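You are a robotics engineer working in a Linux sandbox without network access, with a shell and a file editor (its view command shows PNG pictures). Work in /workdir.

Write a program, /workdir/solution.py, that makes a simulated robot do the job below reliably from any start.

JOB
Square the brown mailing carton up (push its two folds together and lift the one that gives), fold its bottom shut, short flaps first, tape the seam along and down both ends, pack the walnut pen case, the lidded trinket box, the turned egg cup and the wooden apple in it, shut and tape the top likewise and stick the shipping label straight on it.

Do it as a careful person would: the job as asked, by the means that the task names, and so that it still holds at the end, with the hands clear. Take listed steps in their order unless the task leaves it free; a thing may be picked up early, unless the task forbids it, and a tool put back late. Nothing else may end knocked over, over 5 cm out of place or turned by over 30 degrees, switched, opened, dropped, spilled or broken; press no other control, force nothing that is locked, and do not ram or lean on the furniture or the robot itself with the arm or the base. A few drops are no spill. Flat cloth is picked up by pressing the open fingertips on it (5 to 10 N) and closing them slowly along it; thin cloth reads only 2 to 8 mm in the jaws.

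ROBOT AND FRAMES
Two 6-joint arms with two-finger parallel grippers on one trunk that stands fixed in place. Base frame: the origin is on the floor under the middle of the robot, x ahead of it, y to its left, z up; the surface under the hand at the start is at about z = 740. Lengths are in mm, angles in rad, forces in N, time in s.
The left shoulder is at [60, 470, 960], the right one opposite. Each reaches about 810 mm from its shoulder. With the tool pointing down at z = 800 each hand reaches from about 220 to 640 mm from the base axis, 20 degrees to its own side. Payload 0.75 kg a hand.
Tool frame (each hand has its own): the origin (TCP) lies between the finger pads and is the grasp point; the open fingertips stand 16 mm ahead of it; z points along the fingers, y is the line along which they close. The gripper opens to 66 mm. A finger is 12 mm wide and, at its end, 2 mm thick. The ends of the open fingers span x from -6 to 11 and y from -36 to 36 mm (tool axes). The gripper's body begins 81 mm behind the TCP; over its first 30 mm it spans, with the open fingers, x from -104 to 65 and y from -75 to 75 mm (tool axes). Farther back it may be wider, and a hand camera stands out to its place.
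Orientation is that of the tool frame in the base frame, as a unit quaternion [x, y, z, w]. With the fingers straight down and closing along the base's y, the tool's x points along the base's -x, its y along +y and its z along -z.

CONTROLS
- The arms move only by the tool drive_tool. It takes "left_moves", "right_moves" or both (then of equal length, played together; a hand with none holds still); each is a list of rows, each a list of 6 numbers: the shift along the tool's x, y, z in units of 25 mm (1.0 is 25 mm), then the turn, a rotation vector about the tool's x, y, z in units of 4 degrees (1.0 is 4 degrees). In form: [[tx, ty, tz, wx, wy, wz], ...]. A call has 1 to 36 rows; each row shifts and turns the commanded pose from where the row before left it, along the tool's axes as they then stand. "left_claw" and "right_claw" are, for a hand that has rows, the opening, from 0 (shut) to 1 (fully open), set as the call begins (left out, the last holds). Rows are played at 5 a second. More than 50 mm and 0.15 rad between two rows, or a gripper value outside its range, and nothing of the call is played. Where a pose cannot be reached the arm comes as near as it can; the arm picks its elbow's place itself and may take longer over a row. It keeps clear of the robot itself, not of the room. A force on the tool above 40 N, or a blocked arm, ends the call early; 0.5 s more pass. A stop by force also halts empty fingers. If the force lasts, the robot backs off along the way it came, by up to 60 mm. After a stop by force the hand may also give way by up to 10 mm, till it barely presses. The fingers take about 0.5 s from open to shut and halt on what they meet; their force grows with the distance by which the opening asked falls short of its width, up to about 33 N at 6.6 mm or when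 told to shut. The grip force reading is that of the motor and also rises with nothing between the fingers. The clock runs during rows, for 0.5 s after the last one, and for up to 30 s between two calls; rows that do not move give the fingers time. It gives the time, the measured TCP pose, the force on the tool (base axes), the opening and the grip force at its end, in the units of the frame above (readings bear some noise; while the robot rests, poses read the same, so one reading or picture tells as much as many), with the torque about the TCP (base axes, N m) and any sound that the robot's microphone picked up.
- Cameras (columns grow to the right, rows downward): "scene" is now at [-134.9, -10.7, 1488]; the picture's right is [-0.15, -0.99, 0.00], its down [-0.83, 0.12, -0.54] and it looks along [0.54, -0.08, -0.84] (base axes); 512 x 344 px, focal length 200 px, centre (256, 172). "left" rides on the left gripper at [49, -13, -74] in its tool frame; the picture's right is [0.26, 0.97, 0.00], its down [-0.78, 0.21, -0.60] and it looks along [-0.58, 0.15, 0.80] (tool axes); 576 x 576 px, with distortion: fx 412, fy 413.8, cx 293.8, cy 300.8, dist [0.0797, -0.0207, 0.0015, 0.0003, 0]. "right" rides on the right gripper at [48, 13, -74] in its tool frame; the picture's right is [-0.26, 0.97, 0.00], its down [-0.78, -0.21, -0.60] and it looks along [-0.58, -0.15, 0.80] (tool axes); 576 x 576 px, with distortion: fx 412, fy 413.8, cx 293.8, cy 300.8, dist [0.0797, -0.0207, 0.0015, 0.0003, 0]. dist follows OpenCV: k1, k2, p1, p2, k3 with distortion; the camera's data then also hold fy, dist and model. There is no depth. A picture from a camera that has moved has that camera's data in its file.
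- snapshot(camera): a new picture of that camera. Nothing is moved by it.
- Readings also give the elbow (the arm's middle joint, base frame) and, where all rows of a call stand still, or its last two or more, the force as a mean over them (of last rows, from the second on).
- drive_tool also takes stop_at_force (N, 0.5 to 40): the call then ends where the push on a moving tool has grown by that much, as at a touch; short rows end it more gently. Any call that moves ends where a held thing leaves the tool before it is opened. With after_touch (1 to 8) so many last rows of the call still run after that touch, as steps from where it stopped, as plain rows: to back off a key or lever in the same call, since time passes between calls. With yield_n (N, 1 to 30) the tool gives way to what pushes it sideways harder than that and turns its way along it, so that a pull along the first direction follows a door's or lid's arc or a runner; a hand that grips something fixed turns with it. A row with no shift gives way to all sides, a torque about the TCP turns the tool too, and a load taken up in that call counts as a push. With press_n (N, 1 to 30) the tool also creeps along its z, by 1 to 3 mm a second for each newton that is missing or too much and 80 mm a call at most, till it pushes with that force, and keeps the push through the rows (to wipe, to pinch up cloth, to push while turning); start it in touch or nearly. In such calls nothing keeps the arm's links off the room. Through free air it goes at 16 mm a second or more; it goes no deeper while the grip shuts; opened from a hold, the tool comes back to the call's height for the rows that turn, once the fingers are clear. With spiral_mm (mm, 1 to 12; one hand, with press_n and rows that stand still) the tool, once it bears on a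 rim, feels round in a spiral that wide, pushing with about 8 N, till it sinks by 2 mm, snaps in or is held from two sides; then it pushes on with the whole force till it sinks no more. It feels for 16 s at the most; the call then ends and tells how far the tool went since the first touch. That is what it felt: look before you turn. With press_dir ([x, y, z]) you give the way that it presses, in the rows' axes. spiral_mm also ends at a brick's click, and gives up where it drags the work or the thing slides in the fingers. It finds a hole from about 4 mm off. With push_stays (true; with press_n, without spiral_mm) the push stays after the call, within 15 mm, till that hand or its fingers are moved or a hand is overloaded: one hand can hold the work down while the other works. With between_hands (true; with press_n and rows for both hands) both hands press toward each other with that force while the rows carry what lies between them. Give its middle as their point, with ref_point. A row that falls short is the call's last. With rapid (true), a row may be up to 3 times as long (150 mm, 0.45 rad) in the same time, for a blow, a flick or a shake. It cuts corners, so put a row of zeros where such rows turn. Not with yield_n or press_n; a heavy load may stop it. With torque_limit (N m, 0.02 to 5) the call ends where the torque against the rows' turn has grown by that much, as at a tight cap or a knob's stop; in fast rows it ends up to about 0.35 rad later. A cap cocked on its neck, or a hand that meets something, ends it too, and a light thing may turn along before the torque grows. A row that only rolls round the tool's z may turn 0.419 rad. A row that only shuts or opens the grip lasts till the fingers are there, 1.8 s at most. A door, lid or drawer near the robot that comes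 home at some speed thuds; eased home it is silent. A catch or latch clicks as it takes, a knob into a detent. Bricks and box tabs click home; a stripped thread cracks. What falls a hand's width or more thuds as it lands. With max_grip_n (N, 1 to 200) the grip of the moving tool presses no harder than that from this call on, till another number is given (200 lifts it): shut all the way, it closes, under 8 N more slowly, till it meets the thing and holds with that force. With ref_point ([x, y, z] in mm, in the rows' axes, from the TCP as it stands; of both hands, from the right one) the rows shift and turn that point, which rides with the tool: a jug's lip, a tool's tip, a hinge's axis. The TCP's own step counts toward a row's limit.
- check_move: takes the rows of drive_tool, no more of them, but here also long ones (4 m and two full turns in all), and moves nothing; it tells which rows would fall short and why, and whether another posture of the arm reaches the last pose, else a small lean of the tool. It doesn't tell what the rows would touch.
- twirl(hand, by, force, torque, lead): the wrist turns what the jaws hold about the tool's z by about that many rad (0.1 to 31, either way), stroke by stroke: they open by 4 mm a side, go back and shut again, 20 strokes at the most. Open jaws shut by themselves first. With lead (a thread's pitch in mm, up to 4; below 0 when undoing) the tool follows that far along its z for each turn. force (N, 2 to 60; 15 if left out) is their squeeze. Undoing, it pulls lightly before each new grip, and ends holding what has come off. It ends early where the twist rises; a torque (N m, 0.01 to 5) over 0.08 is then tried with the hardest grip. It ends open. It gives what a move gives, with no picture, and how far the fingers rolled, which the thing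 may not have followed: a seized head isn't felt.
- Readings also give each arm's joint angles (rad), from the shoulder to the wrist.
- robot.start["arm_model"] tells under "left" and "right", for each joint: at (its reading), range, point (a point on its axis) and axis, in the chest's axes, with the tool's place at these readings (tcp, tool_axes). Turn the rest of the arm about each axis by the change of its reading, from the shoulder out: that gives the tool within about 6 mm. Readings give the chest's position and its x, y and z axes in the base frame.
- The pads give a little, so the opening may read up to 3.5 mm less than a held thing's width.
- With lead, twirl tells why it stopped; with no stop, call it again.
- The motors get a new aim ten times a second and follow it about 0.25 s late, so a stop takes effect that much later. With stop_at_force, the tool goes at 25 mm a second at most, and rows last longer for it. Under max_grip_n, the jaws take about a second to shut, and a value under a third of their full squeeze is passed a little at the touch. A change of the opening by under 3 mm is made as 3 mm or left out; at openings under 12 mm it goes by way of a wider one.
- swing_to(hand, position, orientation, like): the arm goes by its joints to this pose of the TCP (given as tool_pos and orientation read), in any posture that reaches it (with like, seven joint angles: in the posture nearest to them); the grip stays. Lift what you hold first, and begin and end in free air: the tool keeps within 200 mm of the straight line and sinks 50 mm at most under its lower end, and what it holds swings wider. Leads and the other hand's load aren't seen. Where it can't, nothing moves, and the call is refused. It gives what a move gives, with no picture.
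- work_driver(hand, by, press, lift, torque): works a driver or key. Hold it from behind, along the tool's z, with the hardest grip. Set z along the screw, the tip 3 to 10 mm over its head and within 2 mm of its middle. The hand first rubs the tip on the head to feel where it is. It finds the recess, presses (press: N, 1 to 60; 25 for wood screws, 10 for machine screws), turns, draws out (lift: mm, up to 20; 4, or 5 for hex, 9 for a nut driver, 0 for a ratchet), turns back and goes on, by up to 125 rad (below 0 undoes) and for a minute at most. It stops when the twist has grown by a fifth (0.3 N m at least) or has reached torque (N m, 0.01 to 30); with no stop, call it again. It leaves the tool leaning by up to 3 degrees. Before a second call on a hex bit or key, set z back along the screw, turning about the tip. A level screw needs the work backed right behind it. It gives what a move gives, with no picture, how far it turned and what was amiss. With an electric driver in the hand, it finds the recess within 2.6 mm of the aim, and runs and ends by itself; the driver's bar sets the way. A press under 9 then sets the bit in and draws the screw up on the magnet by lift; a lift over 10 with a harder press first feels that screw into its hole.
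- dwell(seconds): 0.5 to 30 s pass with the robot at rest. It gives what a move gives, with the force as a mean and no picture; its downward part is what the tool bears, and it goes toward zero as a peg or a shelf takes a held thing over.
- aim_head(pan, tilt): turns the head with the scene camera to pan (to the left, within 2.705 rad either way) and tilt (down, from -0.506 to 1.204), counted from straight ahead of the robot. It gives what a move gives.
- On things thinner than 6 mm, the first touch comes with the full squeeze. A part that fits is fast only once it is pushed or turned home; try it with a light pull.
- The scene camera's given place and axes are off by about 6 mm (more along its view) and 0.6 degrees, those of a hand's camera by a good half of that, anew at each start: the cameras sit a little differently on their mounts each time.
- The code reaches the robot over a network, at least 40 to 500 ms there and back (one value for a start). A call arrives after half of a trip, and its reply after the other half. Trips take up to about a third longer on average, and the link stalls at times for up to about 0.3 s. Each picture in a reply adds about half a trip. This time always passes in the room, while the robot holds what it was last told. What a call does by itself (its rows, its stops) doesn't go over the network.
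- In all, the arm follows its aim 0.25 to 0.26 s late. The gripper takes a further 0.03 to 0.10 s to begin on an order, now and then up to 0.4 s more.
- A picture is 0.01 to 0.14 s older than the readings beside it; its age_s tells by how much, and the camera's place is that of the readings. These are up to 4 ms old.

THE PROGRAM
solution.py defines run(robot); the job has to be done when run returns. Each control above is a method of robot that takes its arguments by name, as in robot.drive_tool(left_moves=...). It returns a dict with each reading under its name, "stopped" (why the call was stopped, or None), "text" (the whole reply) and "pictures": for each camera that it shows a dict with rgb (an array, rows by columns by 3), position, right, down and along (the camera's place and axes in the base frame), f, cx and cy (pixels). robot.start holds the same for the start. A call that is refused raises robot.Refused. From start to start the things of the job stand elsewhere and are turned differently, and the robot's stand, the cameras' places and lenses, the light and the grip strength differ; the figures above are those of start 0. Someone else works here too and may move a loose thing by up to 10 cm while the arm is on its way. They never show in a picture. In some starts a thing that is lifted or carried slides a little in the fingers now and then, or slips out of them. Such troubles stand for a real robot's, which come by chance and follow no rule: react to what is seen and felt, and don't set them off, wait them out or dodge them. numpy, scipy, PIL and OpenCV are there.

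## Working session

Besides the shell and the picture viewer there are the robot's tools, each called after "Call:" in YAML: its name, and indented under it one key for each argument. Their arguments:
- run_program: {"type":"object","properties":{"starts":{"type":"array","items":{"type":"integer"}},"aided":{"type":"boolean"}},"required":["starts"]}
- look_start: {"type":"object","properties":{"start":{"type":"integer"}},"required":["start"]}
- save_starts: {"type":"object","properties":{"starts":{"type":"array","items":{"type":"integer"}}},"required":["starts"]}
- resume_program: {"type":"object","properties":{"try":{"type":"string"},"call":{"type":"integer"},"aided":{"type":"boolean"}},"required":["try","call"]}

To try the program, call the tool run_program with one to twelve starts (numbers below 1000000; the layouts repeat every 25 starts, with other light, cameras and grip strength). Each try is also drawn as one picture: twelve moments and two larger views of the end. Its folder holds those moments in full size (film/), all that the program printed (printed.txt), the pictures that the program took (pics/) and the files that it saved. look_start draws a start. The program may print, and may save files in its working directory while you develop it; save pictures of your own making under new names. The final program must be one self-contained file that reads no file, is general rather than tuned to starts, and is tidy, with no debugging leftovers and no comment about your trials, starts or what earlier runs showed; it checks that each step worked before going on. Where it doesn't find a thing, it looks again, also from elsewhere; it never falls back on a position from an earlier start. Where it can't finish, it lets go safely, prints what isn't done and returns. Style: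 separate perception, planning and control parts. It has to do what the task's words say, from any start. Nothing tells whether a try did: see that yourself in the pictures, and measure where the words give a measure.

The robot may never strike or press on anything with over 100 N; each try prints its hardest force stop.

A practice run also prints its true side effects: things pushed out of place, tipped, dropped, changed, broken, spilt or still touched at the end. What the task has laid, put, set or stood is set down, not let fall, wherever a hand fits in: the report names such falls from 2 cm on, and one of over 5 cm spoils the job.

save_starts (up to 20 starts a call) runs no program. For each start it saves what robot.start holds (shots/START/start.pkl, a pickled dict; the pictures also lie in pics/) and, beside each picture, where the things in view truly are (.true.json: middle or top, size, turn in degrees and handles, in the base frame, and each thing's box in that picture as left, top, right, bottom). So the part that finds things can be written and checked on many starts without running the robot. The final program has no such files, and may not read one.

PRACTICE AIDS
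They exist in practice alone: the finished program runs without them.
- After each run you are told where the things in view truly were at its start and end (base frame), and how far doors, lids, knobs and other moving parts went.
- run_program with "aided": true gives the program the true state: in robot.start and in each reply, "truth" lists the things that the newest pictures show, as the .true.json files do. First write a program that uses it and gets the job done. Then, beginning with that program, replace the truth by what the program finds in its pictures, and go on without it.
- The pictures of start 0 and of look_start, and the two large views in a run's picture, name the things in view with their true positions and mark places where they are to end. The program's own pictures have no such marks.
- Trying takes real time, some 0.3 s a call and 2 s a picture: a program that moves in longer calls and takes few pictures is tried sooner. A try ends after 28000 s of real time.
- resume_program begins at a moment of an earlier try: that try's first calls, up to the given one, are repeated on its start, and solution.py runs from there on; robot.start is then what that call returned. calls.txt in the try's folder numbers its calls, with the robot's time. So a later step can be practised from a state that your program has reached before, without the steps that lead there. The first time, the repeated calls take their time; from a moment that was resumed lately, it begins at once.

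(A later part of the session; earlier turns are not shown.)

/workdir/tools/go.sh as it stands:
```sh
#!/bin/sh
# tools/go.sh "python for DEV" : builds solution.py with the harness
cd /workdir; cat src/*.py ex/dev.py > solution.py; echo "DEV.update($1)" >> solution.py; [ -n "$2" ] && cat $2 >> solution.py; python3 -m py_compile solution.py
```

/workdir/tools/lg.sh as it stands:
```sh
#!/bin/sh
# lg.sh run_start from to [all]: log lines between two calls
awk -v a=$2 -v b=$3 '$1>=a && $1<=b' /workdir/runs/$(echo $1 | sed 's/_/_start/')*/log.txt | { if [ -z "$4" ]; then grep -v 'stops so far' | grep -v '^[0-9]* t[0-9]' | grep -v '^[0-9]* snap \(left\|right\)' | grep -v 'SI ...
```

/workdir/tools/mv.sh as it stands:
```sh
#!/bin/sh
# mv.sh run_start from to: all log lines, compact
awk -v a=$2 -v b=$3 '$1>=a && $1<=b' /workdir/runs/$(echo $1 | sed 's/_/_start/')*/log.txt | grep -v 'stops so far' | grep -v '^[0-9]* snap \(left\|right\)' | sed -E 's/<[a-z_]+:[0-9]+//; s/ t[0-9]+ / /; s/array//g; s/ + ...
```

Call:
run_program:
  starts: [214,219,222,223,209,211,212,215,216,218,201,203]
  aided: true

```text
start 214: the program ran to its end; ended at 1605 s after 1034 calls; force stops 0; side effects: none; picture: runs/100_start214/film.png
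truly, at the start (base frame, mm): brown mailing carton middle [407.0, -147.0, 742.0], turned -93.0 degrees; walnut pen case middle [646.0, -175.0, 753.0], turned -80.0 degrees; brown mailing carton inside top [362.0, -144.0, 813.0], turned -93.0 degrees; lidded trinket box middle [582.0, -11.0, 761.0], turned -37.0 degrees; turned egg cup middle [354.0, 24.0, 761.0], turned -161.0 degrees; wooden apple middle [545.0, 83.0, 760.0], turned -143.0 degrees; shipping label middle [666.0, 105.0, 815.0], turned -94.0 degrees; brown mailing carton left bottom flap middle [327.0, -107.0, 748.0], turned to 0.0 degrees (shut 90.0, open 0.0); brown mailing carton front bottom flap middle [321.0, -142.0, 742.0], turned to 0.0 degrees (shut 90.0, open 0.0); brown mailing carton back bottom flap middle [312.0, -281.0, 751.0], turned to 0.0 degrees (shut 90.0, open 0.0); brown mailing carton left wall middle [409.0, -112.0, 748.0], turned to 2.0 degrees (shut 90.0, open 0.0); brown mailing carton back wall middle [398.0, -287.0, 751.0], turned to 178.0 degrees (shut 90.0, open 0.0); brown mailing carton left top flap middle [491.0, -117.0, 748.0], turned to 0.0 degrees (shut 90.0, open 0.0); brown mailing carton front top flap middle [493.0, -152.0, 742.0], turned to 0.0 degrees (shut 90.0, open 0.0); brown mailing carton back top flap middle [485.0, -292.0, 751.0], turned to 0.0 degrees (shut 90.0, open 0.0)
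truly, at the end (base frame, mm): brown mailing carton middle [431.0, -34.0, 792.0], turned -48.0 degrees; shipping label middle [397.0, -61.0, 845.0], turned -138.0 degrees
truly, parts that move: brown mailing carton left bottom flap turns from 90 (shut) to 0 (open) degrees: 0 at the start, 0 to 95 on the way, 89.7 at the end; brown mailing carton front bottom flap turns from 90 (shut) to 0 (open) degrees: 0 at the start, -0.4 to 90.3 on the way, 90 at the end; brown mailing carton back bottom flap turns from 90 (shut) to 0 (open) degrees: 0 at the start, -0.5 to 90.3 on the way, 90 at the end; brown mailing carton left wall turns from 90 (shut) to 0 (open) degrees: 2 at the start, 2 to 135 on the way, 90.5 at the end; brown mailing carton back wall turns from 90 (shut) to 0 (open) degrees: 178 at the start, 45 to 178 on the way, 89.5 at the end; brown mailing carton left top flap turns from 90 (shut) to 0 (open) degrees: 0 at the start, 0 to 93.8 on the way, 90 at the end; brown mailing carton front top flap turns from 90 (shut) to 0 (open) degrees: 0 at the start, -114.6 to 90.3 on the way, 90.3 at the end; brown mailing carton back top flap turns from 90 (shut) to 0 (open) degrees: 0 at the start, -121.3 to 90.3 on the way, 90.2 at the end
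ended at call 1034

start 219: the program ran to its end; ended at 1996 s after 1229 calls; force stops 0; side effects: none; picture: runs/100_start219/film.png
truly, at the start (base frame, mm): brown mailing carton middle [468.0, -26.0, 742.0], turned -82.0 degrees; walnut pen case middle [675.0, -150.0, 753.0], turned -90.0 degrees; brown mailing carton inside top [424.0, -32.0, 813.0], turned -82.0 degrees; lidded trinket box middle [318.0, 168.0, 761.0], turned 64.0 degrees; turned egg cup middle [423.0, 127.0, 761.0], turned -4.0 degrees; wooden apple middle [432.0, 204.0, 760.0], turned -64.0 degrees; shipping label middle [649.0, 173.0, 815.0], turned -88.0 degrees; brown mailing carton left bottom flap middle [382.0, -3.0, 748.0], turned to 0.0 degrees (shut 90.0, open 0.0); brown mailing carton left wall middle [464.0, 9.0, 748.0], turned to 2.0 degrees (shut 90.0, open 0.0); brown mailing carton front bottom flap middle [383.0, -38.0, 742.0], turned to 0.0 degrees (shut 90.0, open 0.0); brown mailing carton left top flap middle [545.0, 20.0, 748.0], turned to 0.0 degrees (shut 90.0, open 0.0); brown mailing carton back bottom flap middle [401.0, -177.0, 751.0], turned to 0.0 degrees (shut 90.0, open 0.0); brown mailing carton front top flap middle [554.0, -15.0, 742.0], turned to 0.0 degrees (shut 90.0, open 0.0); label feeder middle [682.0, 175.0, 777.0], turned -88.0 degrees; brown mailing carton back wall middle [487.0, -165.0, 751.0], turned to 178.0 degrees (shut 90.0, open 0.0); brown mailing carton back top flap middle [573.0, -153.0, 751.0], turned to 0.0 degrees (shut 90.0, open 0.0)
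truly, at the end (base frame, mm): brown mailing carton middle [436.0, -34.0, 792.0], turned -48.0 degrees; shipping label middle [408.0, -59.0, 845.0], turned -138.0 degrees
truly, parts that move: brown mailing carton left bottom flap turns from 90 (shut) to 0 (open) degrees: 0 at the start, 0 to 94.7 on the way, 89.7 at the end; brown mailing carton left wall turns from 90 (shut) to 0 (open) degrees: 2 at the start, 2 to 135 on the way, 90.2 at the end; brown mailing carton front bottom flap turns from 90 (shut) to 0 (open) degrees: 0 at the start, 0 to 90.3 on the way, 90 at the end; brown mailing carton left top flap turns from 90 (shut) to 0 (open) degrees: 0 at the start, 0 to 97.3 on the way, 89.9 at the end; brown mailing carton back bottom flap turns from 90 (shut) to 0 (open) degrees: 0 at the start, 0 to 90.3 on the way, 90.1 at the end; brown mailing carton front top flap turns from 90 (shut) to 0 (open) degrees: 0 at the start, -118.8 to 90.2 on the way, 90.2 at the end; brown mailing carton back wall turns from 90 (shut) to 0 (open) degrees: 178 at the start, 45 to 178 on the way, 89.8 at the end; brown mailing carton back top flap turns from 90 (shut) to 0 (open) degrees: 0 at the start, -120.2 to 90.3 on the way, 90.2 at the end
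ended at call 1229

start 222: the program ran to its end; ended at 2298 s after 1381 calls; force stops 0; side effects: none; picture: runs/100_start222/film.png
truly, at the start (base frame, mm): brown mailing carton middle [319.0, -112.0, 742.0], turned -89.0 degrees; walnut pen case middle [560.0, -150.0, 753.0], turned -64.0 degrees; brown mailing carton inside top [274.0, -113.0, 813.0], turned -89.0 degrees; lidded trinket box middle [290.0, 137.0, 761.0], turned -1.0 degrees; turned egg cup middle [313.0, 62.0, 761.0], turned 44.0 degrees; wooden apple middle [529.0, -15.0, 760.0], turned 80.0 degrees; shipping label middle [458.0, 116.0, 815.0], turned -59.0 degrees; brown mailing carton left wall middle [318.0, -77.0, 748.0], turned to 2.0 degrees (shut 90.0, open 0.0); brown mailing carton back wall middle [322.0, -252.0, 751.0], turned to 178.0 degrees (shut 90.0, open 0.0); brown mailing carton left top flap middle [400.0, -75.0, 748.0], turned to 0.0 degrees (shut 90.0, open 0.0); brown mailing carton left bottom flap middle [236.0, -79.0, 748.0], turned to 0.0 degrees (shut 90.0, open 0.0); brown mailing carton front top flap middle [405.0, -110.0, 742.0], turned to 0.0 degrees (shut 90.0, open 0.0); brown mailing carton back top flap middle [408.0, -250.0, 751.0], turned to 0.0 degrees (shut 90.0, open 0.0); brown mailing carton back bottom flap middle [235.0, -254.0, 751.0], turned to 0.0 degrees (shut 90.0, open 0.0); label feeder middle [486.0, 133.0, 777.0], turned -59.0 degrees; red tape gun middle [411.0, -436.0, 769.0], turned 21.0 degrees
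truly, at the end (base frame, mm): brown mailing carton middle [423.0, -15.0, 792.0], turned -47.0 degrees; shipping label middle [392.0, -42.0, 845.0], turned -137.0 degrees; red tape gun middle [414.0, -435.0, 769.0], turned 19.0 degrees
truly, parts that move: brown mailing carton left wall turns from 90 (shut) to 0 (open) degrees: 2 at the start, 2 to 135 on the way, 90.1 at the end; brown mailing carton back wall turns from 90 (shut) to 0 (open) degrees: 178 at the start, 45 to 178 on the way, 89.9 at the end; brown mailing carton left top flap turns from 90 (shut) to 0 (open) degrees: 0 at the start, 0 to 93.7 on the way, 89.9 at the end; brown mailing carton left bottom flap turns from 90 (shut) to 0 (open) degrees: 0 at the start, 0 to 94.3 on the way, 89.7 at the end; brown mailing carton front top flap turns from 90 (shut) to 0 (open) degrees: 0 at the start, -105.7 to 90.3 on the way, 90.3 at the end; brown mailing carton back top flap turns from 90 (shut) to 0 (open) degrees: 0 at the start, -121.1 to 90.3 on the way, 90.2 at the end; brown mailing carton back bottom flap turns from 90 (shut) to 0 (open) degrees: 0 at the start, -1.2 to 90.3 on the way, 90.1 at the end; brown mailing carton front bottom flap turns from 90 (shut) to 0 (open) degrees: 0 at the start, -2 to 90.3 on the way, 89.8 at the end
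Trouble with the step 'pack the pen case': a move was stopped (stopped in row 5 (right hand): the held thing left the tool; the commanded pose is now the measured one).
failed at call 604
Trouble with the step 'fold the top shut': there is no room or reach to pinch the long flap.
failed at call 803
Trouble with the step 'tape the top': the tape gun has slid in the fingers.
failed at call 986
Trouble with the step 'tape the top': a hand is held up.
failed at call 1065
Trouble with the step 'tape the top': the tape gun has slid in the fingers.
failed at call 1147
ended at call 1381

start 223: the program ran to its end; ended at 1830 s after 1186 calls; force stops 0; side effects: none; picture: runs/100_start223/film.png
truly, at the start (base frame, mm): brown mailing carton middle [400.0, -140.0, 742.0], turned -101.0 degrees; walnut pen case middle [620.0, -290.0, 753.0], turned -16.0 degrees; brown mailing carton inside top [356.0, -131.0, 813.0], turned -101.0 degrees; lidded trinket box middle [632.0, -124.0, 761.0], turned -3.0 degrees; turned egg cup middle [409.0, 117.0, 761.0], turned -37.0 degrees; wooden apple middle [458.0, 30.0, 760.0], turned -166.0 degrees; shipping label middle [586.0, 14.0, 815.0], turned -82.0 degrees; brown mailing carton back top flap middle [457.0, -294.0, 751.0], turned to 0.0 degrees (shut 90.0, open 0.0); brown mailing carton back wall middle [373.0, -277.0, 751.0], turned to 178.0 degrees (shut 90.0, open 0.0); brown mailing carton front top flap middle [484.0, -156.0, 742.0], turned to 0.0 degrees (shut 90.0, open 0.0); brown mailing carton back bottom flap middle [288.0, -260.0, 751.0], turned to 0.0 degrees (shut 90.0, open 0.0); brown mailing carton left top flap middle [487.0, -121.0, 748.0], turned to 0.0 degrees (shut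 90.0, open 0.0); brown mailing carton left wall middle [406.0, -105.0, 748.0], turned to 2.0 degrees (shut 90.0, open 0.0); brown mailing carton left bottom flap middle [326.0, -89.0, 748.0], turned to 0.0 degrees (shut 90.0, open 0.0); brown mailing carton front bottom flap middle [315.0, -123.0, 742.0], turned to 0.0 degrees (shut 90.0, open 0.0); red tape gun middle [434.0, -484.0, 769.0], turned 6.0 degrees
truly, at the end (base frame, mm): brown mailing carton middle [428.0, -22.0, 792.0], turned -47.0 degrees; shipping label middle [403.0, -47.0, 845.0], turned -136.0 degrees; red tape gun middle [437.0, -489.0, 769.0], turned 7.0 degrees
truly, parts that move: brown mailing carton back top flap turns from 90 (shut) to 0 (open) degrees: 0 at the start, -121.2 to 90.3 on the way, 90.2 at the end; brown mailing carton back wall turns from 90 (shut) to 0 (open) degrees: 178 at the start, 45 to 178 on the way, 89.9 at the end; brown mailing carton front top flap turns from 90 (shut) to 0 (open) degrees: 0 at the start, -115.9 to 90.3 on the way, 90.3 at the end; brown mailing carton back bottom flap turns from 90 (shut) to 0 (open) degrees: 0 at the start, -1.6 to 90.3 on the way, 90 at the end; brown mailing carton left top flap turns from 90 (shut) to 0 (open) degrees: 0 at the start, -0.9 to 94.7 on the way, 89.9 at the end; brown mailing carton left wall turns from 90 (shut) to 0 (open) degrees: 2 at the start, 2 to 135 on the way, 90.1 at the end; brown mailing carton left bottom flap turns from 90 (shut) to 0 (open) degrees: 0 at the start, -0.1 to 91.8 on the way, 89.7 at the end; brown mailing carton front bottom flap turns from 90 (shut) to 0 (open) degrees: 0 at the start, -1.5 to 90.3 on the way, 90 at the end
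Trouble with the step 'make room': the trinket box has been moved.
failed at call 229
Trouble with the step 'spread the flaps': the flaps don't stay spread.
failed at call 651
Trouble with the step 'take the label': the fingers have caught the feeder.
failed at call 1109
ended at call 1186

start 209: the program ran to its end; ended at 1976 s after 1036 calls; force stops 0; side effects: none; picture: runs/100_start209/film.png
truly, at the start (base frame, mm): brown mailing carton middle [353.0, -177.0, 742.0], turned -95.0 degrees; walnut pen case middle [643.0, -124.0, 753.0], turned -120.0 degrees; brown mailing carton inside top [308.0, -173.0, 813.0], turned -95.0 degrees; lidded trinket box middle [434.0, 142.0, 761.0], turned -147.0 degrees; turned egg cup middle [303.0, 91.0, 761.0], turned 168.0 degrees; wooden apple middle [388.0, 54.0, 760.0], turned 106.0 degrees; shipping label middle [638.0, 89.0, 815.0], turned -68.0 degrees; brown mailing carton left wall middle [356.0, -142.0, 748.0], turned to 2.0 degrees (shut 90.0, open 0.0); brown mailing carton left top flap middle [438.0, -150.0, 748.0], turned to 0.0 degrees (shut 90.0, open 0.0); brown mailing carton back wall middle [340.0, -317.0, 751.0], turned to 178.0 degrees (shut 90.0, open 0.0); brown mailing carton front top flap middle [439.0, -185.0, 742.0], turned to 0.0 degrees (shut 90.0, open 0.0); brown mailing carton left bottom flap middle [274.0, -135.0, 748.0], turned to 0.0 degrees (shut 90.0, open 0.0); brown mailing carton front bottom flap middle [267.0, -169.0, 742.0], turned to 0.0 degrees (shut 90.0, open 0.0); brown mailing carton back top flap middle [426.0, -325.0, 751.0], turned to 0.0 degrees (shut 90.0, open 0.0); brown mailing carton back bottom flap middle [254.0, -309.0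, 751.0], turned to 0.0 degrees (shut 90.0, open 0.0); red tape gun middle [490.0, -521.0, 769.0], turned 19.0 degrees
truly, at the end (base frame, mm): brown mailing carton middle [440.0, -33.0, 792.0], turned -47.0 degrees; shipping label middle [416.0, -61.0, 845.0], turned -137.0 degrees
truly, parts that move: brown mailing carton left wall turns from 90 (shut) to 0 (open) degrees: 2 at the start, 2 to 135 on the way, 90.4 at the end; brown mailing carton left top flap turns from 90 (shut) to 0 (open) degrees: 0 at the start, 0 to 93.9 on the way, 89.9 at the end; brown mailing carton back wall turns from 90 (shut) to 0 (open) degrees: 178 at the start, 45 to 178 on the way, 89.6 at the end; brown mailing carton front top flap turns from 90 (shut) to 0 (open) degrees: 0 at the start, -116 to 90.3 on the way, 90.2 at the end; brown mailing carton left bottom flap turns from 90 (shut) to 0 (open) degrees: 0 at the start, 0 to 93.5 on the way, 89.7 at the end; brown mailing carton front bottom flap turns from 90 (shut) to 0 (open) degrees: 0 at the start, -1.2 to 90.4 on the way, 90 at the end; brown mailing carton back top flap turns from 90 (shut) to 0 (open) degrees: 0 at the start, -125 to 90.4 on the way, 90.2 at the end; brown mailing carton back bottom flap turns from 90 (shut) to 0 (open) degrees: 0 at the start, -0.2 to 90.3 on the way, 90.1 at the end
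Trouble with the step 'pack the egg cup': the egg cup has been moved.
failed at call 640
ended at call 1036

start 211: the program ran to its end; ended at 673 s after 361 calls; force stops 0; side effects: pen case was dropped, not set down; walnut pen case was let fall 5 cm into its place; picture: runs/100_start211/film.png
truly, at the start (base frame, mm): walnut pen case middle [630.0, -247.0, 753.0], turned -169.0 degrees; brown mailing carton inside top [368.0, -306.0, 813.0], turned -71.0 degrees; lidded trinket box middle [427.0, -101.0, 761.0], turned -133.0 degrees; turned egg cup middle [299.0, -24.0, 761.0], turned 43.0 degrees; wooden apple middle [432.0, 25.0, 760.0], turned -91.0 degrees; shipping label middle [574.0, -8.0, 815.0], turned -86.0 degrees; brown mailing carton back bottom flap middle [376.0, -452.0, 751.0], turned to 0.0 degrees (shut 90.0, open 0.0); brown mailing carton back wall middle [457.0, -423.0, 751.0], turned to 178.0 degrees (shut 90.0, open 0.0); label feeder middle [607.0, -6.0, 777.0], turned -86.0 degrees; brown mailing carton front bottom flap middle [329.0, -320.0, 742.0], turned to 0.0 degrees (shut 90.0, open 0.0); brown mailing carton left bottom flap middle [321.0, -286.0, 748.0], turned to 0.0 degrees (shut 90.0, open 0.0); brown mailing carton back top flap middle [538.0, -394.0, 751.0], turned to 0.0 degrees (shut 90.0, open 0.0); brown mailing carton left wall middle [399.0, -258.0, 748.0], turned to 2.0 degrees (shut 90.0, open 0.0); brown mailing carton left top flap middle [476.0, -231.0, 748.0], turned to 0.0 degrees (shut 90.0, open 0.0); red tape gun middle [483.0, -658.0, 769.0], turned 11.0 degrees; brown mailing carton front top flap middle [492.0, -263.0, 742.0], turned to 0.0 degrees (shut 90.0, open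 0.0)
truly, at the end (base frame, mm): brown mailing carton middle [410.0, -291.0, 742.0], turned -71.0 degrees; walnut pen case middle [617.0, -376.0, 767.0], turned -176.0 degrees; brown mailing carton inside top [367.0, -306.0, 814.0], turned -71.0 degrees; lidded trinket box middle [427.0, -101.0, 761.0], turned -133.0 degrees; turned egg cup middle [299.0, -24.0, 761.0], turned 43.0 degrees; wooden apple middle [432.0, 25.0, 760.0], turned -91.0 degrees; shipping label middle [574.0, -8.0, 815.0], turned -86.0 degrees; brown mailing carton back bottom flap middle [375.0, -452.0, 750.0], turned to 0.0 degrees (shut 90.0, open 0.0)
truly, parts that move: brown mailing carton back bottom flap turns from 90 (shut) to 0 (open) degrees: 0 at the start, 0 to 0 on the way, 0 at the end; brown mailing carton back wall turns from 90 (shut) to 0 (open) degrees: 178 at the start, 178 to 178 on the way, 178 at the end; brown mailing carton front bottom flap turns from 90 (shut) to 0 (open) degrees: 0 at the start, 0 to 0.2 on the way, 0.2 at the end; brown mailing carton left bottom flap turns from 90 (shut) to 0 (open) degrees: 0 at the start, 0 to 0 on the way, 0 at the end; brown mailing carton back top flap turns from 90 (shut) to 0 (open) degrees: 0 at the start, 0 to 0.8 on the way, 0.7 at the end; brown mailing carton left wall turns from 90 (shut) to 0 (open) degrees: 2 at the start, 2 to 2 on the way, 2 at the end; brown mailing carton left top flap turns from 90 (shut) to 0 (open) degrees: 0 at the start, 0 to 0 on the way, 0 at the end; brown mailing carton front top flap turns from 90 (shut) to 0 (open) degrees: 0 at the start, 0 to 0.3 on the way, 0.3 at the end
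Trouble with the step 'make room': a move was stopped (stopped in row 7 (right hand): the held thing left the tool; the commanded pose is now the measured one).
failed at call 62
Trouble with the step 'make room': the pen case isn't to be seen.
failed at call 149
Trouble with the step 'make room': the fingers missed the pen case.
failed at call 191
Trouble with the step 'make room': the fingers missed the pen case.
failed at call 227
Trouble with the step 'make room': the fingers missed the pen case.
failed at call 266
Trouble with the step 'make room': the fingers missed the pen case.
failed at call 298
Trouble with the step 'make room': the fingers missed the pen case.
failed at call 326
Trouble with the step 'make room': the fingers missed the pen case.
failed at call 353
Not done from make room call 361

start 212: the program ran to its end; ended at 2010 s after 1327 calls; force stops 0; side effects: none; picture: runs/100_start212/film.png
truly, at the start (base frame, mm): brown mailing carton middle [403.0, -99.0, 742.0], turned -71.0 degrees; walnut pen case middle [649.0, -178.0, 753.0], turned -72.0 degrees; brown mailing carton inside top [361.0, -113.0, 813.0], turned -71.0 degrees; lidded trinket box middle [563.0, 93.0, 761.0], turned -29.0 degrees; turned egg cup middle [373.0, 65.0, 761.0], turned -85.0 degrees; wooden apple middle [326.0, 157.0, 760.0], turned 24.0 degrees; shipping label middle [669.0, 130.0, 815.0], turned -74.0 degrees; brown mailing carton back bottom flap middle [366.0, -259.0, 751.0], turned to 0.0 degrees (shut 90.0, open 0.0); brown mailing carton back wall middle [448.0, -232.0, 751.0], turned to 178.0 degrees (shut 90.0, open 0.0); brown mailing carton front bottom flap middle [321.0, -126.0, 742.0], turned to 0.0 degrees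 (shut 90.0, open 0.0); brown mailing carton left bottom flap middle [314.0, -92.0, 748.0], turned to 0.0 degrees (shut 90.0, open 0.0); brown mailing carton left wall middle [392.0, -66.0, 748.0], turned to 2.0 degrees (shut 90.0, open 0.0); brown mailing carton back top flap middle [530.0, -204.0, 751.0], turned to 0.0 degrees (shut 90.0, open 0.0); brown mailing carton front top flap middle [485.0, -72.0, 742.0], turned to 0.0 degrees (shut 90.0, open 0.0); brown mailing carton left top flap middle [470.0, -40.0, 748.0], turned to 0.0 degrees (shut 90.0, open 0.0); red tape gun middle [552.0, -476.0, 769.0], turned 0.0 degrees
truly, at the end (base frame, mm): brown mailing carton middle [338.0, -124.0, 792.0], turned 132.0 degrees; shipping label middle [416.0, -53.0, 845.0], turned -138.0 degrees
truly, parts that move: brown mailing carton back bottom flap turns from 90 (shut) to 0 (open) degrees: 0 at the start, -1.1 to 90.3 on the way, 90 at the end; brown mailing carton back wall turns from 90 (shut) to 0 (open) degrees: 178 at the start, 45 to 178 on the way, 90.1 at the end; brown mailing carton front bottom flap turns from 90 (shut) to 0 (open) degrees: 0 at the start, -1.2 to 90.3 on the way, 90 at the end; brown mailing carton left bottom flap turns from 90 (shut) to 0 (open) degrees: 0 at the start, 0 to 93.2 on the way, 89.7 at the end; brown mailing carton left wall turns from 90 (shut) to 0 (open) degrees: 2 at the start, 2 to 135 on the way, 89.9 at the end; brown mailing carton back top flap turns from 90 (shut) to 0 (open) degrees: 0 at the start, -118.6 to 90.3 on the way, 90.2 at the end; brown mailing carton front top flap turns from 90 (shut) to 0 (open) degrees: 0 at the start, -119 to 90.3 on the way, 90.2 at the end; brown mailing carton left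 top flap turns from 90 (shut) to 0 (open) degrees: 0 at the start, 0 to 95.6 on the way, 89.9 at the end
Trouble with the step 'make room': a move was stopped (stopped in row 10 (right hand): the held thing left the tool; the commanded pose is now the measured one).
failed at call 156
Trouble with the step 'tape the top': the tape isn't on all of the seam.
failed at call 1016
ended at call 1327

start 215: the program ran to its end; ended at 2123 s after 1063 calls; force stops 0; side effects: none; picture: runs/100_start215/film.png
truly, at the start (base frame, mm): brown mailing carton middle [389.0, -119.0, 742.0], turned -100.0 degrees; walnut pen case middle [632.0, -67.0, 753.0], turned 45.0 degrees; brown mailing carton inside top [345.0, -112.0, 813.0], turned -100.0 degrees; lidded trinket box middle [305.0, 83.0, 761.0], turned -91.0 degrees; turned egg cup middle [392.0, 207.0, 761.0], turned 84.0 degrees; wooden apple middle [407.0, 108.0, 760.0], turned -54.0 degrees; shipping label middle [584.0, 159.0, 815.0], turned -98.0 degrees; brown mailing carton left bottom flap middle [314.0, -71.0, 748.0], turned to 0.0 degrees (shut 90.0, open 0.0); brown mailing carton front bottom flap middle [304.0, -105.0, 742.0], turned to 0.0 degrees (shut 90.0, open 0.0); brown mailing carton left wall middle [395.0, -84.0, 748.0], turned to 2.0 degrees (shut 90.0, open 0.0); brown mailing carton back bottom flap middle [280.0, -242.0, 751.0], turned to 0.0 degrees (shut 90.0, open 0.0); brown mailing carton back wall middle [365.0, -257.0, 751.0], turned to 178.0 degrees (shut 90.0, open 0.0); brown mailing carton left top flap middle [476.0, -98.0, 748.0], turned to 0.0 degrees (shut 90.0, open 0.0); brown mailing carton front top flap middle [474.0, -134.0, 742.0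], turned to 0.0 degrees (shut 90.0, open 0.0); brown mailing carton back top flap middle [451.0, -272.0, 751.0], turned to 0.0 degrees (shut 90.0, open 0.0); label feeder middle [616.0, 154.0, 777.0], turned -98.0 degrees
truly, at the end (base frame, mm): brown mailing carton middle [438.0, -34.0, 792.0], turned -49.0 degrees; shipping label middle [411.0, -58.0, 845.0], turned -139.0 degrees
truly, parts that move: brown mailing carton left bottom flap turns from 90 (shut) to 0 (open) degrees: 0 at the start, 0 to 94.3 on the way, 89.7 at the end; brown mailing carton front bottom flap turns from 90 (shut) to 0 (open) degrees: 0 at the start, -1.1 to 90.3 on the way, 90 at the end; brown mailing carton left wall turns from 90 (shut) to 0 (open) degrees: 2 at the start, 2 to 135 on the way, 90.3 at the end; brown mailing carton back bottom flap turns from 90 (shut) to 0 (open) degrees: 0 at the start, -1.6 to 90.3 on the way, 90.1 at the end; brown mailing carton back wall turns from 90 (shut) to 0 (open) degrees: 178 at the start, 45 to 178 on the way, 89.7 at the end; brown mailing carton left top flap turns from 90 (shut) to 0 (open) degrees: 0 at the start, 0 to 94.5 on the way, 89.9 at the end; brown mailing carton front top flap turns from 90 (shut) to 0 (open) degrees: 0 at the start, -118.3 to 90.3 on the way, 90.2 at the end; brown mailing carton back top flap turns from 90 (shut) to 0 (open) degrees: 0 at the start, -122 to 90.3 on the way, 90.2 at the end
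Trouble with the step 'pack the pen case': a move was stopped (stopped in row 3 (right hand): the held thing left the tool; the commanded pose is now the measured one).
failed at call 618
ended at call 1063

start 216: the program ran to its end; ended at 1703 s after 1015 calls; force stops 0; side effects: none; picture: runs/100_start216/film.png
truly, at the start (base frame, mm): brown mailing carton middle [405.0, -250.0, 742.0], turned -90.0 degrees; walnut pen case middle [620.0, -185.0, 753.0], turned 36.0 degrees; brown mailing carton inside top [360.0, -250.0, 813.0], turned -90.0 degrees; lidded trinket box middle [301.0, -90.0, 761.0], turned 109.0 degrees; turned egg cup middle [335.0, 2.0, 761.0], turned -83.0 degrees; wooden apple middle [488.0, -67.0, 760.0], turned -130.0 degrees; shipping label middle [598.0, -20.0, 815.0], turned -90.0 degrees; brown mailing carton front bottom flap middle [319.0, -250.0, 742.0], turned to 0.0 degrees (shut 90.0, open 0.0); brown mailing carton left bottom flap middle [322.0, -215.0, 748.0], turned to 0.0 degrees (shut 90.0, open 0.0); brown mailing carton back bottom flap middle [319.0, -390.0, 751.0], turned to 0.0 degrees (shut 90.0, open 0.0); brown mailing carton left wall middle [405.0, -215.0, 748.0], turned to 2.0 degrees (shut 90.0, open 0.0); brown mailing carton back wall middle [405.0, -390.0, 751.0], turned to 178.0 degrees (shut 90.0, open 0.0); brown mailing carton front top flap middle [491.0, -250.0, 742.0], turned to 0.0 degrees (shut 90.0, open 0.0); brown mailing carton left top flap middle [487.0, -215.0, 748.0], turned to 0.0 degrees (shut 90.0, open 0.0); brown mailing carton back top flap middle [491.0, -390.0, 751.0], turned to 0.0 degrees (shut 90.0, open 0.0); label feeder middle [631.0, -20.0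, 777.0], turned -90.0 degrees
truly, at the end (base frame, mm): brown mailing carton middle [430.0, -29.0, 792.0], turned -47.0 degrees; shipping label middle [407.0, -52.0, 845.0], turned -137.0 degrees
truly, parts that move: brown mailing carton front bottom flap turns from 90 (shut) to 0 (open) degrees: 0 at the start, -2.3 to 90.3 on the way, 90 at the end; brown mailing carton left bottom flap turns from 90 (shut) to 0 (open) degrees: 0 at the start, -1.1 to 94.9 on the way, 89.7 at the end; brown mailing carton back bottom flap turns from 90 (shut) to 0 (open) degrees: 0 at the start, -2.1 to 90.3 on the way, 90.1 at the end; brown mailing carton left wall turns from 90 (shut) to 0 (open) degrees: 2 at the start, 2 to 135 on the way, 89.6 at the end; brown mailing carton back wall turns from 90 (shut) to 0 (open) degrees: 178 at the start, 45 to 178 on the way, 90.4 at the end; brown mailing carton front top flap turns from 90 (shut) to 0 (open) degrees: 0 at the start, -117.2 to 90.3 on the way, 90.2 at the end; brown mailing carton left top flap turns from 90 (shut) to 0 (open) degrees: 0 at the start, 0 to 95.6 on the way, 89.9 at the end; brown mailing carton back top flap turns from 90 (shut) to 0 (open) degrees: 0 at the start, -121.5 to 90.3 on the way, 90.2 at the end
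ended at call 1015

start 218: the program ran to its end; ended at 2850 s after 1230 calls; force stops 0; side effects: pen case was dropped, not set down; walnut pen case was let fall 64 cm into its place; picture: runs/100_start218/film.png
truly, at the start (base frame, mm): brown mailing carton middle [371.0, -154.0, 742.0], turned -108.0 degrees; walnut pen case middle [578.0, 9.0, 753.0], turned 63.0 degrees; brown mailing carton inside top [329.0, -140.0, 813.0], turned -108.0 degrees; lidded trinket box middle [295.0, 116.0, 761.0], turned 170.0 degrees; turned egg cup middle [403.0, 114.0, 761.0], turned 11.0 degrees; wooden apple middle [284.0, 212.0, 760.0], turned -164.0 degrees; shipping label middle [487.0, 170.0, 815.0], turned -96.0 degrees; brown mailing carton left bottom flap middle [304.0, -95.0, 748.0], turned to 0.0 degrees (shut 90.0, open 0.0); brown mailing carton left wall middle [383.0, -121.0, 748.0], turned to 2.0 degrees (shut 90.0, open 0.0); brown mailing carton front bottom flap middle [290.0, -127.0, 742.0], turned to 0.0 degrees (shut 90.0, open 0.0); brown mailing carton left top flap middle [461.0, -147.0, 748.0], turned to 0.0 degrees (shut 90.0, open 0.0); brown mailing carton front top flap middle [453.0, -181.0, 742.0], turned to 0.0 degrees (shut 90.0, open 0.0); brown mailing carton back bottom flap middle [245.0, -259.0, 751.0], turned to 0.0 degrees (shut 90.0, open 0.0); brown mailing carton back wall middle [327.0, -287.0, 751.0], turned to 178.0 degrees (shut 90.0, open 0.0); label feeder middle [520.0, 167.0, 777.0], turned -96.0 degrees; brown mailing carton back top flap middle [409.0, -314.0, 751.0], turned to 0.0 degrees (shut 90.0, open 0.0)
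truly, at the end (base frame, mm): brown mailing carton middle [436.0, -36.0, 792.0], turned -46.0 degrees; brown mailing carton inside top [384.0, -85.0, 748.0], turned -46.0 degrees; lidded trinket box middle [580.0, -163.0, 761.0], turned 125.0 degrees; turned egg cup middle [619.0, -356.0, 761.0], turned -93.0 degrees; wooden apple middle [603.0, -433.0, 760.0], turned 27.0 degrees; shipping label middle [487.0, 170.0, 815.0], turned -96.0 degrees; red tape gun middle [381.0, -515.0, 769.0], turned 7.0 degrees; brown mailing carton back top flap middle [308.0, -157.0, 857.0], turned to -66.3 degrees (shut 90.0, open 0.0)
truly, parts that move: brown mailing carton left bottom flap turns from 90 (shut) to 0 (open) degrees: 0 at the start, 0 to 94.6 on the way, 89.8 at the end; brown mailing carton left wall turns from 90 (shut) to 0 (open) degrees: 2 at the start, 2 to 135 on the way, 90.2 at the end; brown mailing carton front bottom flap turns from 90 (shut) to 0 (open) degrees: 0 at the start, -2.2 to 90.3 on the way, 90.1 at the end; brown mailing carton left top flap turns from 90 (shut) to 0 (open) degrees: 0 at the start, 0 to 0 on the way, 0 at the end; brown mailing carton front top flap turns from 90 (shut) to 0 (open) degrees: 0 at the start, -115.8 to 4.5 on the way, -62.4 at the end; brown mailing carton back bottom flap turns from 90 (shut) to 0 (open) degrees: 0 at the start, -2 to 90.3 on the way, 90.1 at the end; brown mailing carton back wall turns from 90 (shut) to 0 (open) degrees: 178 at the start, 45 to 178 on the way, 89.8 at the end; brown mailing carton back top flap turns from 90 (shut) to 0 (open) degrees: 0 at the start, -124.1 to 3.6 on the way, -66.3 at the end
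Trouble with the step 'pack the pen case': a move was stopped (stopped in row 6 (right hand): the held thing left the tool; the commanded pose is now the measured one).
failed at call 594
Trouble with the step 'pack the pen case': the pen case isn't to be seen.
failed at call 775
Trouble with the step 'pack the pen case': the pen case isn't to be seen.
failed at call 851
Trouble with the step 'pack the pen case': the pen case isn't to be seen.
failed at call 926
Trouble with the step 'pack the pen case': the pen case isn't to be seen.
failed at call 1000
Trouble with the step 'pack the pen case': the pen case isn't to be seen.
failed at call 1074
Trouble with the step 'pack the pen case': the pen case isn't to be seen.
failed at call 1148
Trouble with the step 'pack the pen case': the pen case isn't to be seen.
failed at call 1222
Not done from pack the pen case call 1230

start 201: the program ran to its end; ended at 1745 s after 1092 calls; force stops 0; side effects: none; picture: runs/100_start201/film.png
truly, at the start (base frame, mm): brown mailing carton middle [393.0, -180.0, 742.0], turned -66.0 degrees; walnut pen case middle [486.0, 64.0, 753.0], turned -18.0 degrees; brown mailing carton inside top [352.0, -198.0, 813.0], turned -66.0 degrees; lidded trinket box middle [303.0, 81.0, 761.0], turned -113.0 degrees; turned egg cup middle [611.0, -52.0, 761.0], turned 85.0 degrees; wooden apple middle [428.0, 153.0, 760.0], turned -6.0 degrees; shipping label middle [649.0, 85.0, 815.0], turned -80.0 degrees; brown mailing carton left wall middle [379.0, -148.0, 748.0], turned to 2.0 degrees (shut 90.0, open 0.0); brown mailing carton left bottom flap middle [304.0, -182.0, 748.0], turned to 0.0 degrees (shut 90.0, open 0.0); brown mailing carton front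 bottom flap middle [314.0, -215.0, 742.0], turned to 0.0 degrees (shut 90.0, open 0.0); brown mailing carton left top flap middle [454.0, -115.0, 748.0], turned to 0.0 degrees (shut 90.0, open 0.0); brown mailing carton front top flap middle [472.0, -145.0, 742.0], turned to 0.0 degrees (shut 90.0, open 0.0); brown mailing carton back wall middle [450.0, -308.0, 751.0], turned to 178.0 degrees (shut 90.0, open 0.0); brown mailing carton back bottom flap middle [371.0, -343.0, 751.0], turned to 0.0 degrees (shut 90.0, open 0.0); brown mailing carton back top flap middle [529.0, -273.0, 751.0], turned to 0.0 degrees (shut 90.0, open 0.0); label feeder middle [681.0, 91.0, 777.0], turned -80.0 degrees
truly, at the end (base frame, mm): brown mailing carton middle [433.0, -27.0, 792.0], turned -48.0 degrees; shipping label middle [403.0, -53.0, 845.0], turned -137.0 degrees
truly, parts that move: brown mailing carton left wall turns from 90 (shut) to 0 (open) degrees: 2 at the start, 2 to 135 on the way, 89.9 at the end; brown mailing carton left bottom flap turns from 90 (shut) to 0 (open) degrees: 0 at the start, 0 to 93.3 on the way, 89.7 at the end; brown mailing carton front bottom flap turns from 90 (shut) to 0 (open) degrees: 0 at the start, -0.1 to 90.3 on the way, 90 at the end; brown mailing carton left top flap turns from 90 (shut) to 0 (open) degrees: 0 at the start, 0 to 95.7 on the way, 89.9 at the end; brown mailing carton front top flap turns from 90 (shut) to 0 (open) degrees: 0 at the start, -118.2 to 90.3 on the way, 90.3 at the end; brown mailing carton back wall turns from 90 (shut) to 0 (open) degrees: 178 at the start, 45 to 178 on the way, 90 at the end; brown mailing carton back bottom flap turns from 90 (shut) to 0 (open) degrees: 0 at the start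, -0.1 to 90.3 on the way, 90.1 at the end; brown mailing carton back top flap turns from 90 (shut) to 0 (open) degrees: 0 at the start, -120.7 to 90.3 on the way, 90.2 at the end
Trouble with the step 'make room': the pen case has been moved.
failed at call 188
ended at call 1092

start 203: the program ran to its end; ended at 2419 s after 1527 calls; force stops 0; side effects: none; picture: runs/100_start203/film.png
truly, at the start (base frame, mm): brown mailing carton middle [357.0, -112.0, 742.0], turned -61.0 degrees; walnut pen case middle [577.0, -130.0, 753.0], turned -55.0 degrees; brown mailing carton inside top [317.0, -133.0, 813.0], turned -61.0 degrees; lidded trinket box middle [305.0, 161.0, 761.0], turned 131.0 degrees; turned egg cup middle [545.0, -10.0, 761.0], turned -87.0 degrees; wooden apple middle [452.0, 149.0, 760.0], turned 133.0 degrees; shipping label middle [580.0, 135.0, 815.0], turned -84.0 degrees; brown mailing carton left top flap middle [412.0, -41.0, 748.0], turned to 0.0 degrees (shut 90.0, open 0.0); brown mailing carton left bottom flap middle [267.0, -121.0, 748.0], turned to 0.0 degrees (shut 90.0, open 0.0); brown mailing carton left wall middle [340.0, -81.0, 748.0], turned to 2.0 degrees (shut 90.0, open 0.0); brown mailing carton front bottom flap middle [281.0, -153.0, 742.0], turned to 0.0 degrees (shut 90.0, open 0.0); brown mailing carton front top flap middle [432.0, -70.0, 742.0], turned to 0.0 degrees (shut 90.0, open 0.0); brown mailing carton back bottom flap middle [348.0, -276.0, 751.0], turned to 0.0 degrees (shut 90.0, open 0.0); brown mailing carton back wall middle [424.0, -235.0, 751.0], turned to 178.0 degrees (shut 90.0, open 0.0); brown mailing carton back top flap middle [499.0, -193.0, 751.0],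 turned to 0.0 degrees (shut 90.0, open 0.0); label feeder middle [613.0, 138.0, 777.0], turned -84.0 degrees
truly, at the end (base frame, mm): brown mailing carton middle [335.0, -133.0, 792.0], turned 135.0 degrees; shipping label middle [410.0, -58.0, 845.0], turned -135.0 degrees
truly, parts that move: brown mailing carton left top flap turns from 90 (shut) to 0 (open) degrees: 0 at the start, 0 to 97.9 on the way, 89.7 at the end; brown mailing carton left bottom flap turns from 90 (shut) to 0 (open) degrees: 0 at the start, 0 to 95.9 on the way, 89.7 at the end; brown mailing carton left wall turns from 90 (shut) to 0 (open) degrees: 2 at the start, 2 to 135 on the way, 89.9 at the end; brown mailing carton front bottom flap turns from 90 (shut) to 0 (open) degrees: 0 at the start, -0.5 to 90.4 on the way, 90 at the end; brown mailing carton front top flap turns from 90 (shut) to 0 (open) degrees: 0 at the start, -115.4 to 90.3 on the way, 90 at the end; brown mailing carton back bottom flap turns from 90 (shut) to 0 (open) degrees: 0 at the start, -0.1 to 90.3 on the way, 90 at the end; brown mailing carton back wall turns from 90 (shut) to 0 (open) degrees: 178 at the start, 45 to 178 on the way, 90.1 at the end; brown mailing carton back top flap turns from 90 (shut) to 0 (open) degrees: 0 at the start, -124.3 to 90.4 on the way, 90.1 at the end
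Trouble with the step 'tape the top': the tape isn't on all of the seam.
failed at call 1087
Trouble with the step 'tape the top': the blade doesn't cut the tape.
failed at call 1273
ended at call 1527
```

```bash
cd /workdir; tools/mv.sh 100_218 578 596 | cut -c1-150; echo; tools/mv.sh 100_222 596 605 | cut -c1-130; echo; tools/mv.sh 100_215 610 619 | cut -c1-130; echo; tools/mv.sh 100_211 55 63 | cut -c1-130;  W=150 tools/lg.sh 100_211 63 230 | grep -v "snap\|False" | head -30
```

```text
579 TRACK fetch:2620 [384 -88 792] yaw -46 lean 90 [-66 0 -62 0] err [-0 2 0] spread 0 yaw -0 0s
580 snap scene 
580 SIGHT pen case None True [349 -607] -175 err [6 -2] 2 age 0 0s
580 SIGHT trinket box None False [578 -167] 0 0s
580 SIGHT egg cup None True [614 -358] 105 err [-1 4] 0 age 0 0s
580 SIGHT apple None True [606 -439] -75 err [7 0] 0 age 0 0s
581 snap scene 
581 SIGHT trinket box None False [578 -167] 0 0s
581 SIGHT trinket box None False [578 -167] 0 0s
582 begin:2216| r [442 -171 1002] lag [2 1 4] F [-1 -1 0] gap 66
583 settle:2126| r [444 -170 1006] lag [1 -0 1] F [-2 -3 -1] gap 66
584 SIGHT trinket box right True [579 -167] 0 err [-0 2] 0 age 0 0s
584 MOVING [('right', 30, ([349, -607]), 0), ('right', 3, ([377, -94]), 0)] 0s
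585 begin:2216| r [329 -608 872] lag [-0 -0 -0] F [4 -2 -1] gap 58
586 SIGHT pen case right True [341 -604] -177 err [-1 -0] 0 age 0 0s
586 MOVING [('right', 25, ([341, -604]), 0), ('right', 3, ([377, -94]), 0)] 0s
587 begin:2216| r [320 -605 872] lag [-0 -0 -0] F [3 -1 -1] gap 58
588 close_in:2355| r [320 -606 812] lag [-0 0 -0] F [1 0 2] gap 58
589 SIGHT pen case right True [339 -603] -177 err [-3 0] 0 age 0 0s
590 arrive:2132| r [320 -606 766] lag [-0 1 0] F [0 -1 1] gap 58
591 settle:2126| r [319 -605 766] lag [0 0 0] F [2 -2 -2] gap 58
592 claw:2138| r [319 -605 767] lag [0 0 -0] F [2 -1 1] gap 39
593 move_item:2434| r [320 -605 811] lag [-0 0 0] F [0 0 -3] gap 39
594 STOP stopped in row 6 (right hand): the held thing left the tool; the commanded pose is now the measured one
594 begin:2216| r [331 -599 933] lag [0 0 0] F [0 -1 -2] gap 0
594 PRINT Trouble with the step 'pack the pen case': a move was stopped (stopped in row 6 (right hand): the held thing left the tool; the commanded po
594 at attempt:3335 > <lambda>:3244 > pack:2647 > fetch:2622 > move_item:2435 > put_down:2440 > begin:2216 > go:2211 > travel:2056 > follow:2041
594 PRINT failed at call 594
595 release:2539| r [332 -600 934] lag [-1 0 -1] F [0 0 -2] gap 0
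596 claw:2138| r [333 -600 935] lag [-1 0 -1] F [1 0 -2] gap 0

596 settle:2126| r [306 -538 810] lag [1 -2 1] F [2 -1 0] gap 57
597 settle:2126| r [309 -541 813] lag [-1 0 -1] F [0 -1 -3] gap 57
598 settle:2126| r [309 -539 811] lag [-0 -1 0] F [-2 0 1] gap 57
599 SIGHT pen case right True [311 -541] 163 err [-6 2] -0 age 0 0s
600 arrive:2132| r [315 -543 769] lag [-1 0 -1] F [-2 0 1] gap 57
601 settle:2126| r [313 -542 766] lag [0 -0 0] F [1 0 2] gap 57
602 claw:2138| r [313 -542 766] lag [0 -0 1] F [-1 0 9] gap 39
603 move_item:2434| r [314 -543 811] lag [-0 0 0] F [0 0 -3] gap 39
604 STOP stopped in row 5 (right hand): the held thing left the tool; the commanded pose is now the measured one
604 begin:2216| r [376 -483 875] lag [0 0 0] F [0 0 -3] gap 0
604 PRINT Trouble with the step 'pack the pen case': a move was stopped (stopped in row 5 (right hand): the held thing left the to
604 at attempt:3335 > <lambda>:3244 > pack:2647 > fetch:2622 > move_item:2435 > put_down:2440 > begin:2216 > go:2211 > travel:2056
604 PRINT failed at call 604
605 release:2539| r [377 -483 876] lag [-0 -0 -0] F [0 -1 -2] gap 0

610 begin:2216| r [441 -571 871] lag [1 0 0] F [-4 2 0] gap 57
611 close_in:2355| r [441 -572 811] lag [2 1 0] F [0 -1 2] gap 57
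612 settle:2126| r [441 -571 811] lag [1 -0 0] F [-5 1 0] gap 57
613 settle:2126| r [443 -571 811] lag [0 0 0] F [-4 1 0] gap 57
614 SIGHT pen case right True [463 -576] 165 err [-5 -1] -0 age 0 0s
615 arrive:2132| r [440 -571 766] lag [2 0 0] F [0 0 2] gap 57
616 settle:2126| r [443 -572 767] lag [-0 0 -0] F [-3 0 0] gap 57
617 claw:2138| r [443 -572 767] lag [-0 0 -0] F [-2 0 2] gap 39
618 STOP stopped in row 3 (right hand): the held thing left the tool; the commanded pose is now the measured one
618 move_item:2434| r [444 -573 812] lag [0 0 0] F [2 -1 -2] gap 0
618 PRINT Trouble with the step 'pack the pen case': a move was stopped (stopped in row 3 (right hand): the held thing left the to
618 at attempt:3335 > <lambda>:3244 > pack:2647 > fetch:2622 > move_item:2434 > move:2077 > follow:2041
618 PRINT failed at call 618
619 release:2539| r [445 -573 813] lag [-0 0 -0] F [0 0 -2] gap 0

55 arrive:2132| r [629 -249 766] lag [-1 0 1] F [-6 -2 2] gap 58
56 settle:2126| r [626 -250 765] lag [1 1 2] F [7 3 -3] gap 58
57 settle:2126| r [627 -251 767] lag [0 2 0] F [4 2 -2] gap 58
58 settle:2126| r [630 -248 769] lag [-2 -0 -1] F [-6 -2 -1] gap 58
59 settle:2126| r [627 -250 766] lag [0 1 1] F [6 3 -2] gap 58
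60 claw:2138| r [627 -250 767] lag [0 1 0] F [7 3 1] gap 39
61 move_item:2434| r [627 -251 809] lag [0 2 2] F [2 2 -3] gap 39
62 STOP stopped in row 7 (right hand): the held thing left the tool; the commanded pose is now the measured one
62 begin:2216| r [595 -420 856] lag [0 0 0] F [2 0 0] gap 0
62 PRINT Trouble with the step 'make room': a move was stopped (stopped in row 7 (right hand): the held thing left the tool; the c
62 at attempt:3335 > make_room:3271 > clear:2601 > <genexpr>:2601 > put_aside:2585 > <genexpr>:2585 > move_item:2435 > put_down:24
62 PRINT failed at call 62
63 release:2539| r [594 -419 855] lag [0 -0 1] F [5 1 0] gap 0
74 TRACK track_lean:2678<make_room:3265 [ 430.8 -358.5 745.9] yaw -70.9 lean 2.0 [0. 0. 0. 0.] err [ 0.4 1.1 -0.3] spread 0.0 yaw -0.1 0.2s
149 PRINT Trouble with the step 'make room': the pen case isn't to be seen.
149 at attempt:3335 > make_room:3266 > seek:2327
149 PRINT failed at call 149
160 TRACK track_lean:2678<make_room:3265 [ 430.9 -358.5 745.9] yaw -70.9 lean 2.0 [0. 0. 0. 0.] err [ 0.4 1. -0.3] spread 0.0 yaw -0.0 0.3s
176 SIGHT pen case right True [ 618.6 -397.4] -177 err [ 1.7 -4.6] -1.0 age 0 0.2s
176 WORKPLACE ([(([ 414.9, -290.6]), -80), (([ 402., -200.]), -80)], ['trinket box', 'apple', 'egg cup', 'pen case']) 6.3s
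176 MOVING [('right', 27, ([ 618.6, -397.4]), 0), ('right', 21, ([ 340., -605.]), 0)] 0.0s
180 SIGHT pen case right True [ 623.5 -388.4] -175 err [6.6 4.4] 0.6 age 0 0.2s
180 MOVING [('right', 35, ([ 623.5, -388.4]), 0), ('right', 21, ([ 340., -605.]), 0)] 0.0s
188 SIGHT pen case right True [ 627.7 -390.2] -174 err [10.8 2.6] 1.4 age 0 0.0s
191 PRINT Trouble with the step 'make room': the fingers missed the pen case.
191 at attempt:3335 > make_room:3271 > clear:2601 > <genexpr>:2601 > put_aside:2585 > <genexpr>:2585 > move_item:2433 > grip_on:2402
191 PRINT failed at call 191
202 TRACK track_lean:2678<make_room:3265 [ 430.9 -358.6 745.9] yaw -70.9 lean 2.0 [0. 0. 0. 0.] err [ 0.5 0.9 -0.3] spread 0.0 yaw -0.1 0.2s
206 SIGHT pen case right True [ 623.6 -394.3] -176 err [ 6.8 -6.5] -0.7 age 0 0.2s
206 WORKPLACE ([(([ 414.9, -290.7]), -80), (([ 402., -200.]), -80)], ['trinket box', 'apple', 'egg cup', 'pen case']) 5.9s
206 MOVING [('right', 33, ([ 623.6, -394.3]), 0), ('right', 21, ([ 340., -605.]), 0)] 0.0s
213 SIGHT pen case right True [ 623.5 -393.8] -176 err [ 6.6 -6.1] -0.8 age 0 0.2s
213 MOVING [('right', 33, ([ 623.5, -393.8]), 0), ('right', 21, ([ 340., -605.]), 0)] 0.0s
215 SIGHT pen case right True [ 625.1 -392.6] -176 err [ 8.2 -4.8] -1.3 age 0 0.2s
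215 MOVING [('right', 35, ([ 625.1, -392.6]), 0), ('right', 21, ([ 340., -605.]), 0)] 0.0s
227 PRINT Trouble with the step 'make room': the fingers missed the pen case.
227 at attempt:3335 > make_room:3271 > clear:2601 > <genexpr>:2601 > put_aside:2585 > <genexpr>:2585 > move_item:2433 > grip_on:2402
227 PRINT failed at call 227
```

```bash
cd /workdir && tools/go.sh "tries=1,src='100_211',call=2,stop=3"; grep -n "stop" ex/dev.py | head -5
```

```text
6:DEV = dict(src=None, call=0, stop=None, last=None, quiet=False)
67:                if DEV['stop'] and s.n >= DEV['stop']: raise Ended
73:            if rep.get('stopped'): log('STOP', rep['stopped'])
76:                    if l and 'joints allow' not in l and 'stops so far' not in l and not l.startswith(('time', 'left_', 'right_', 'chest', 'head pan')): log('TEXT', l[:160])
```

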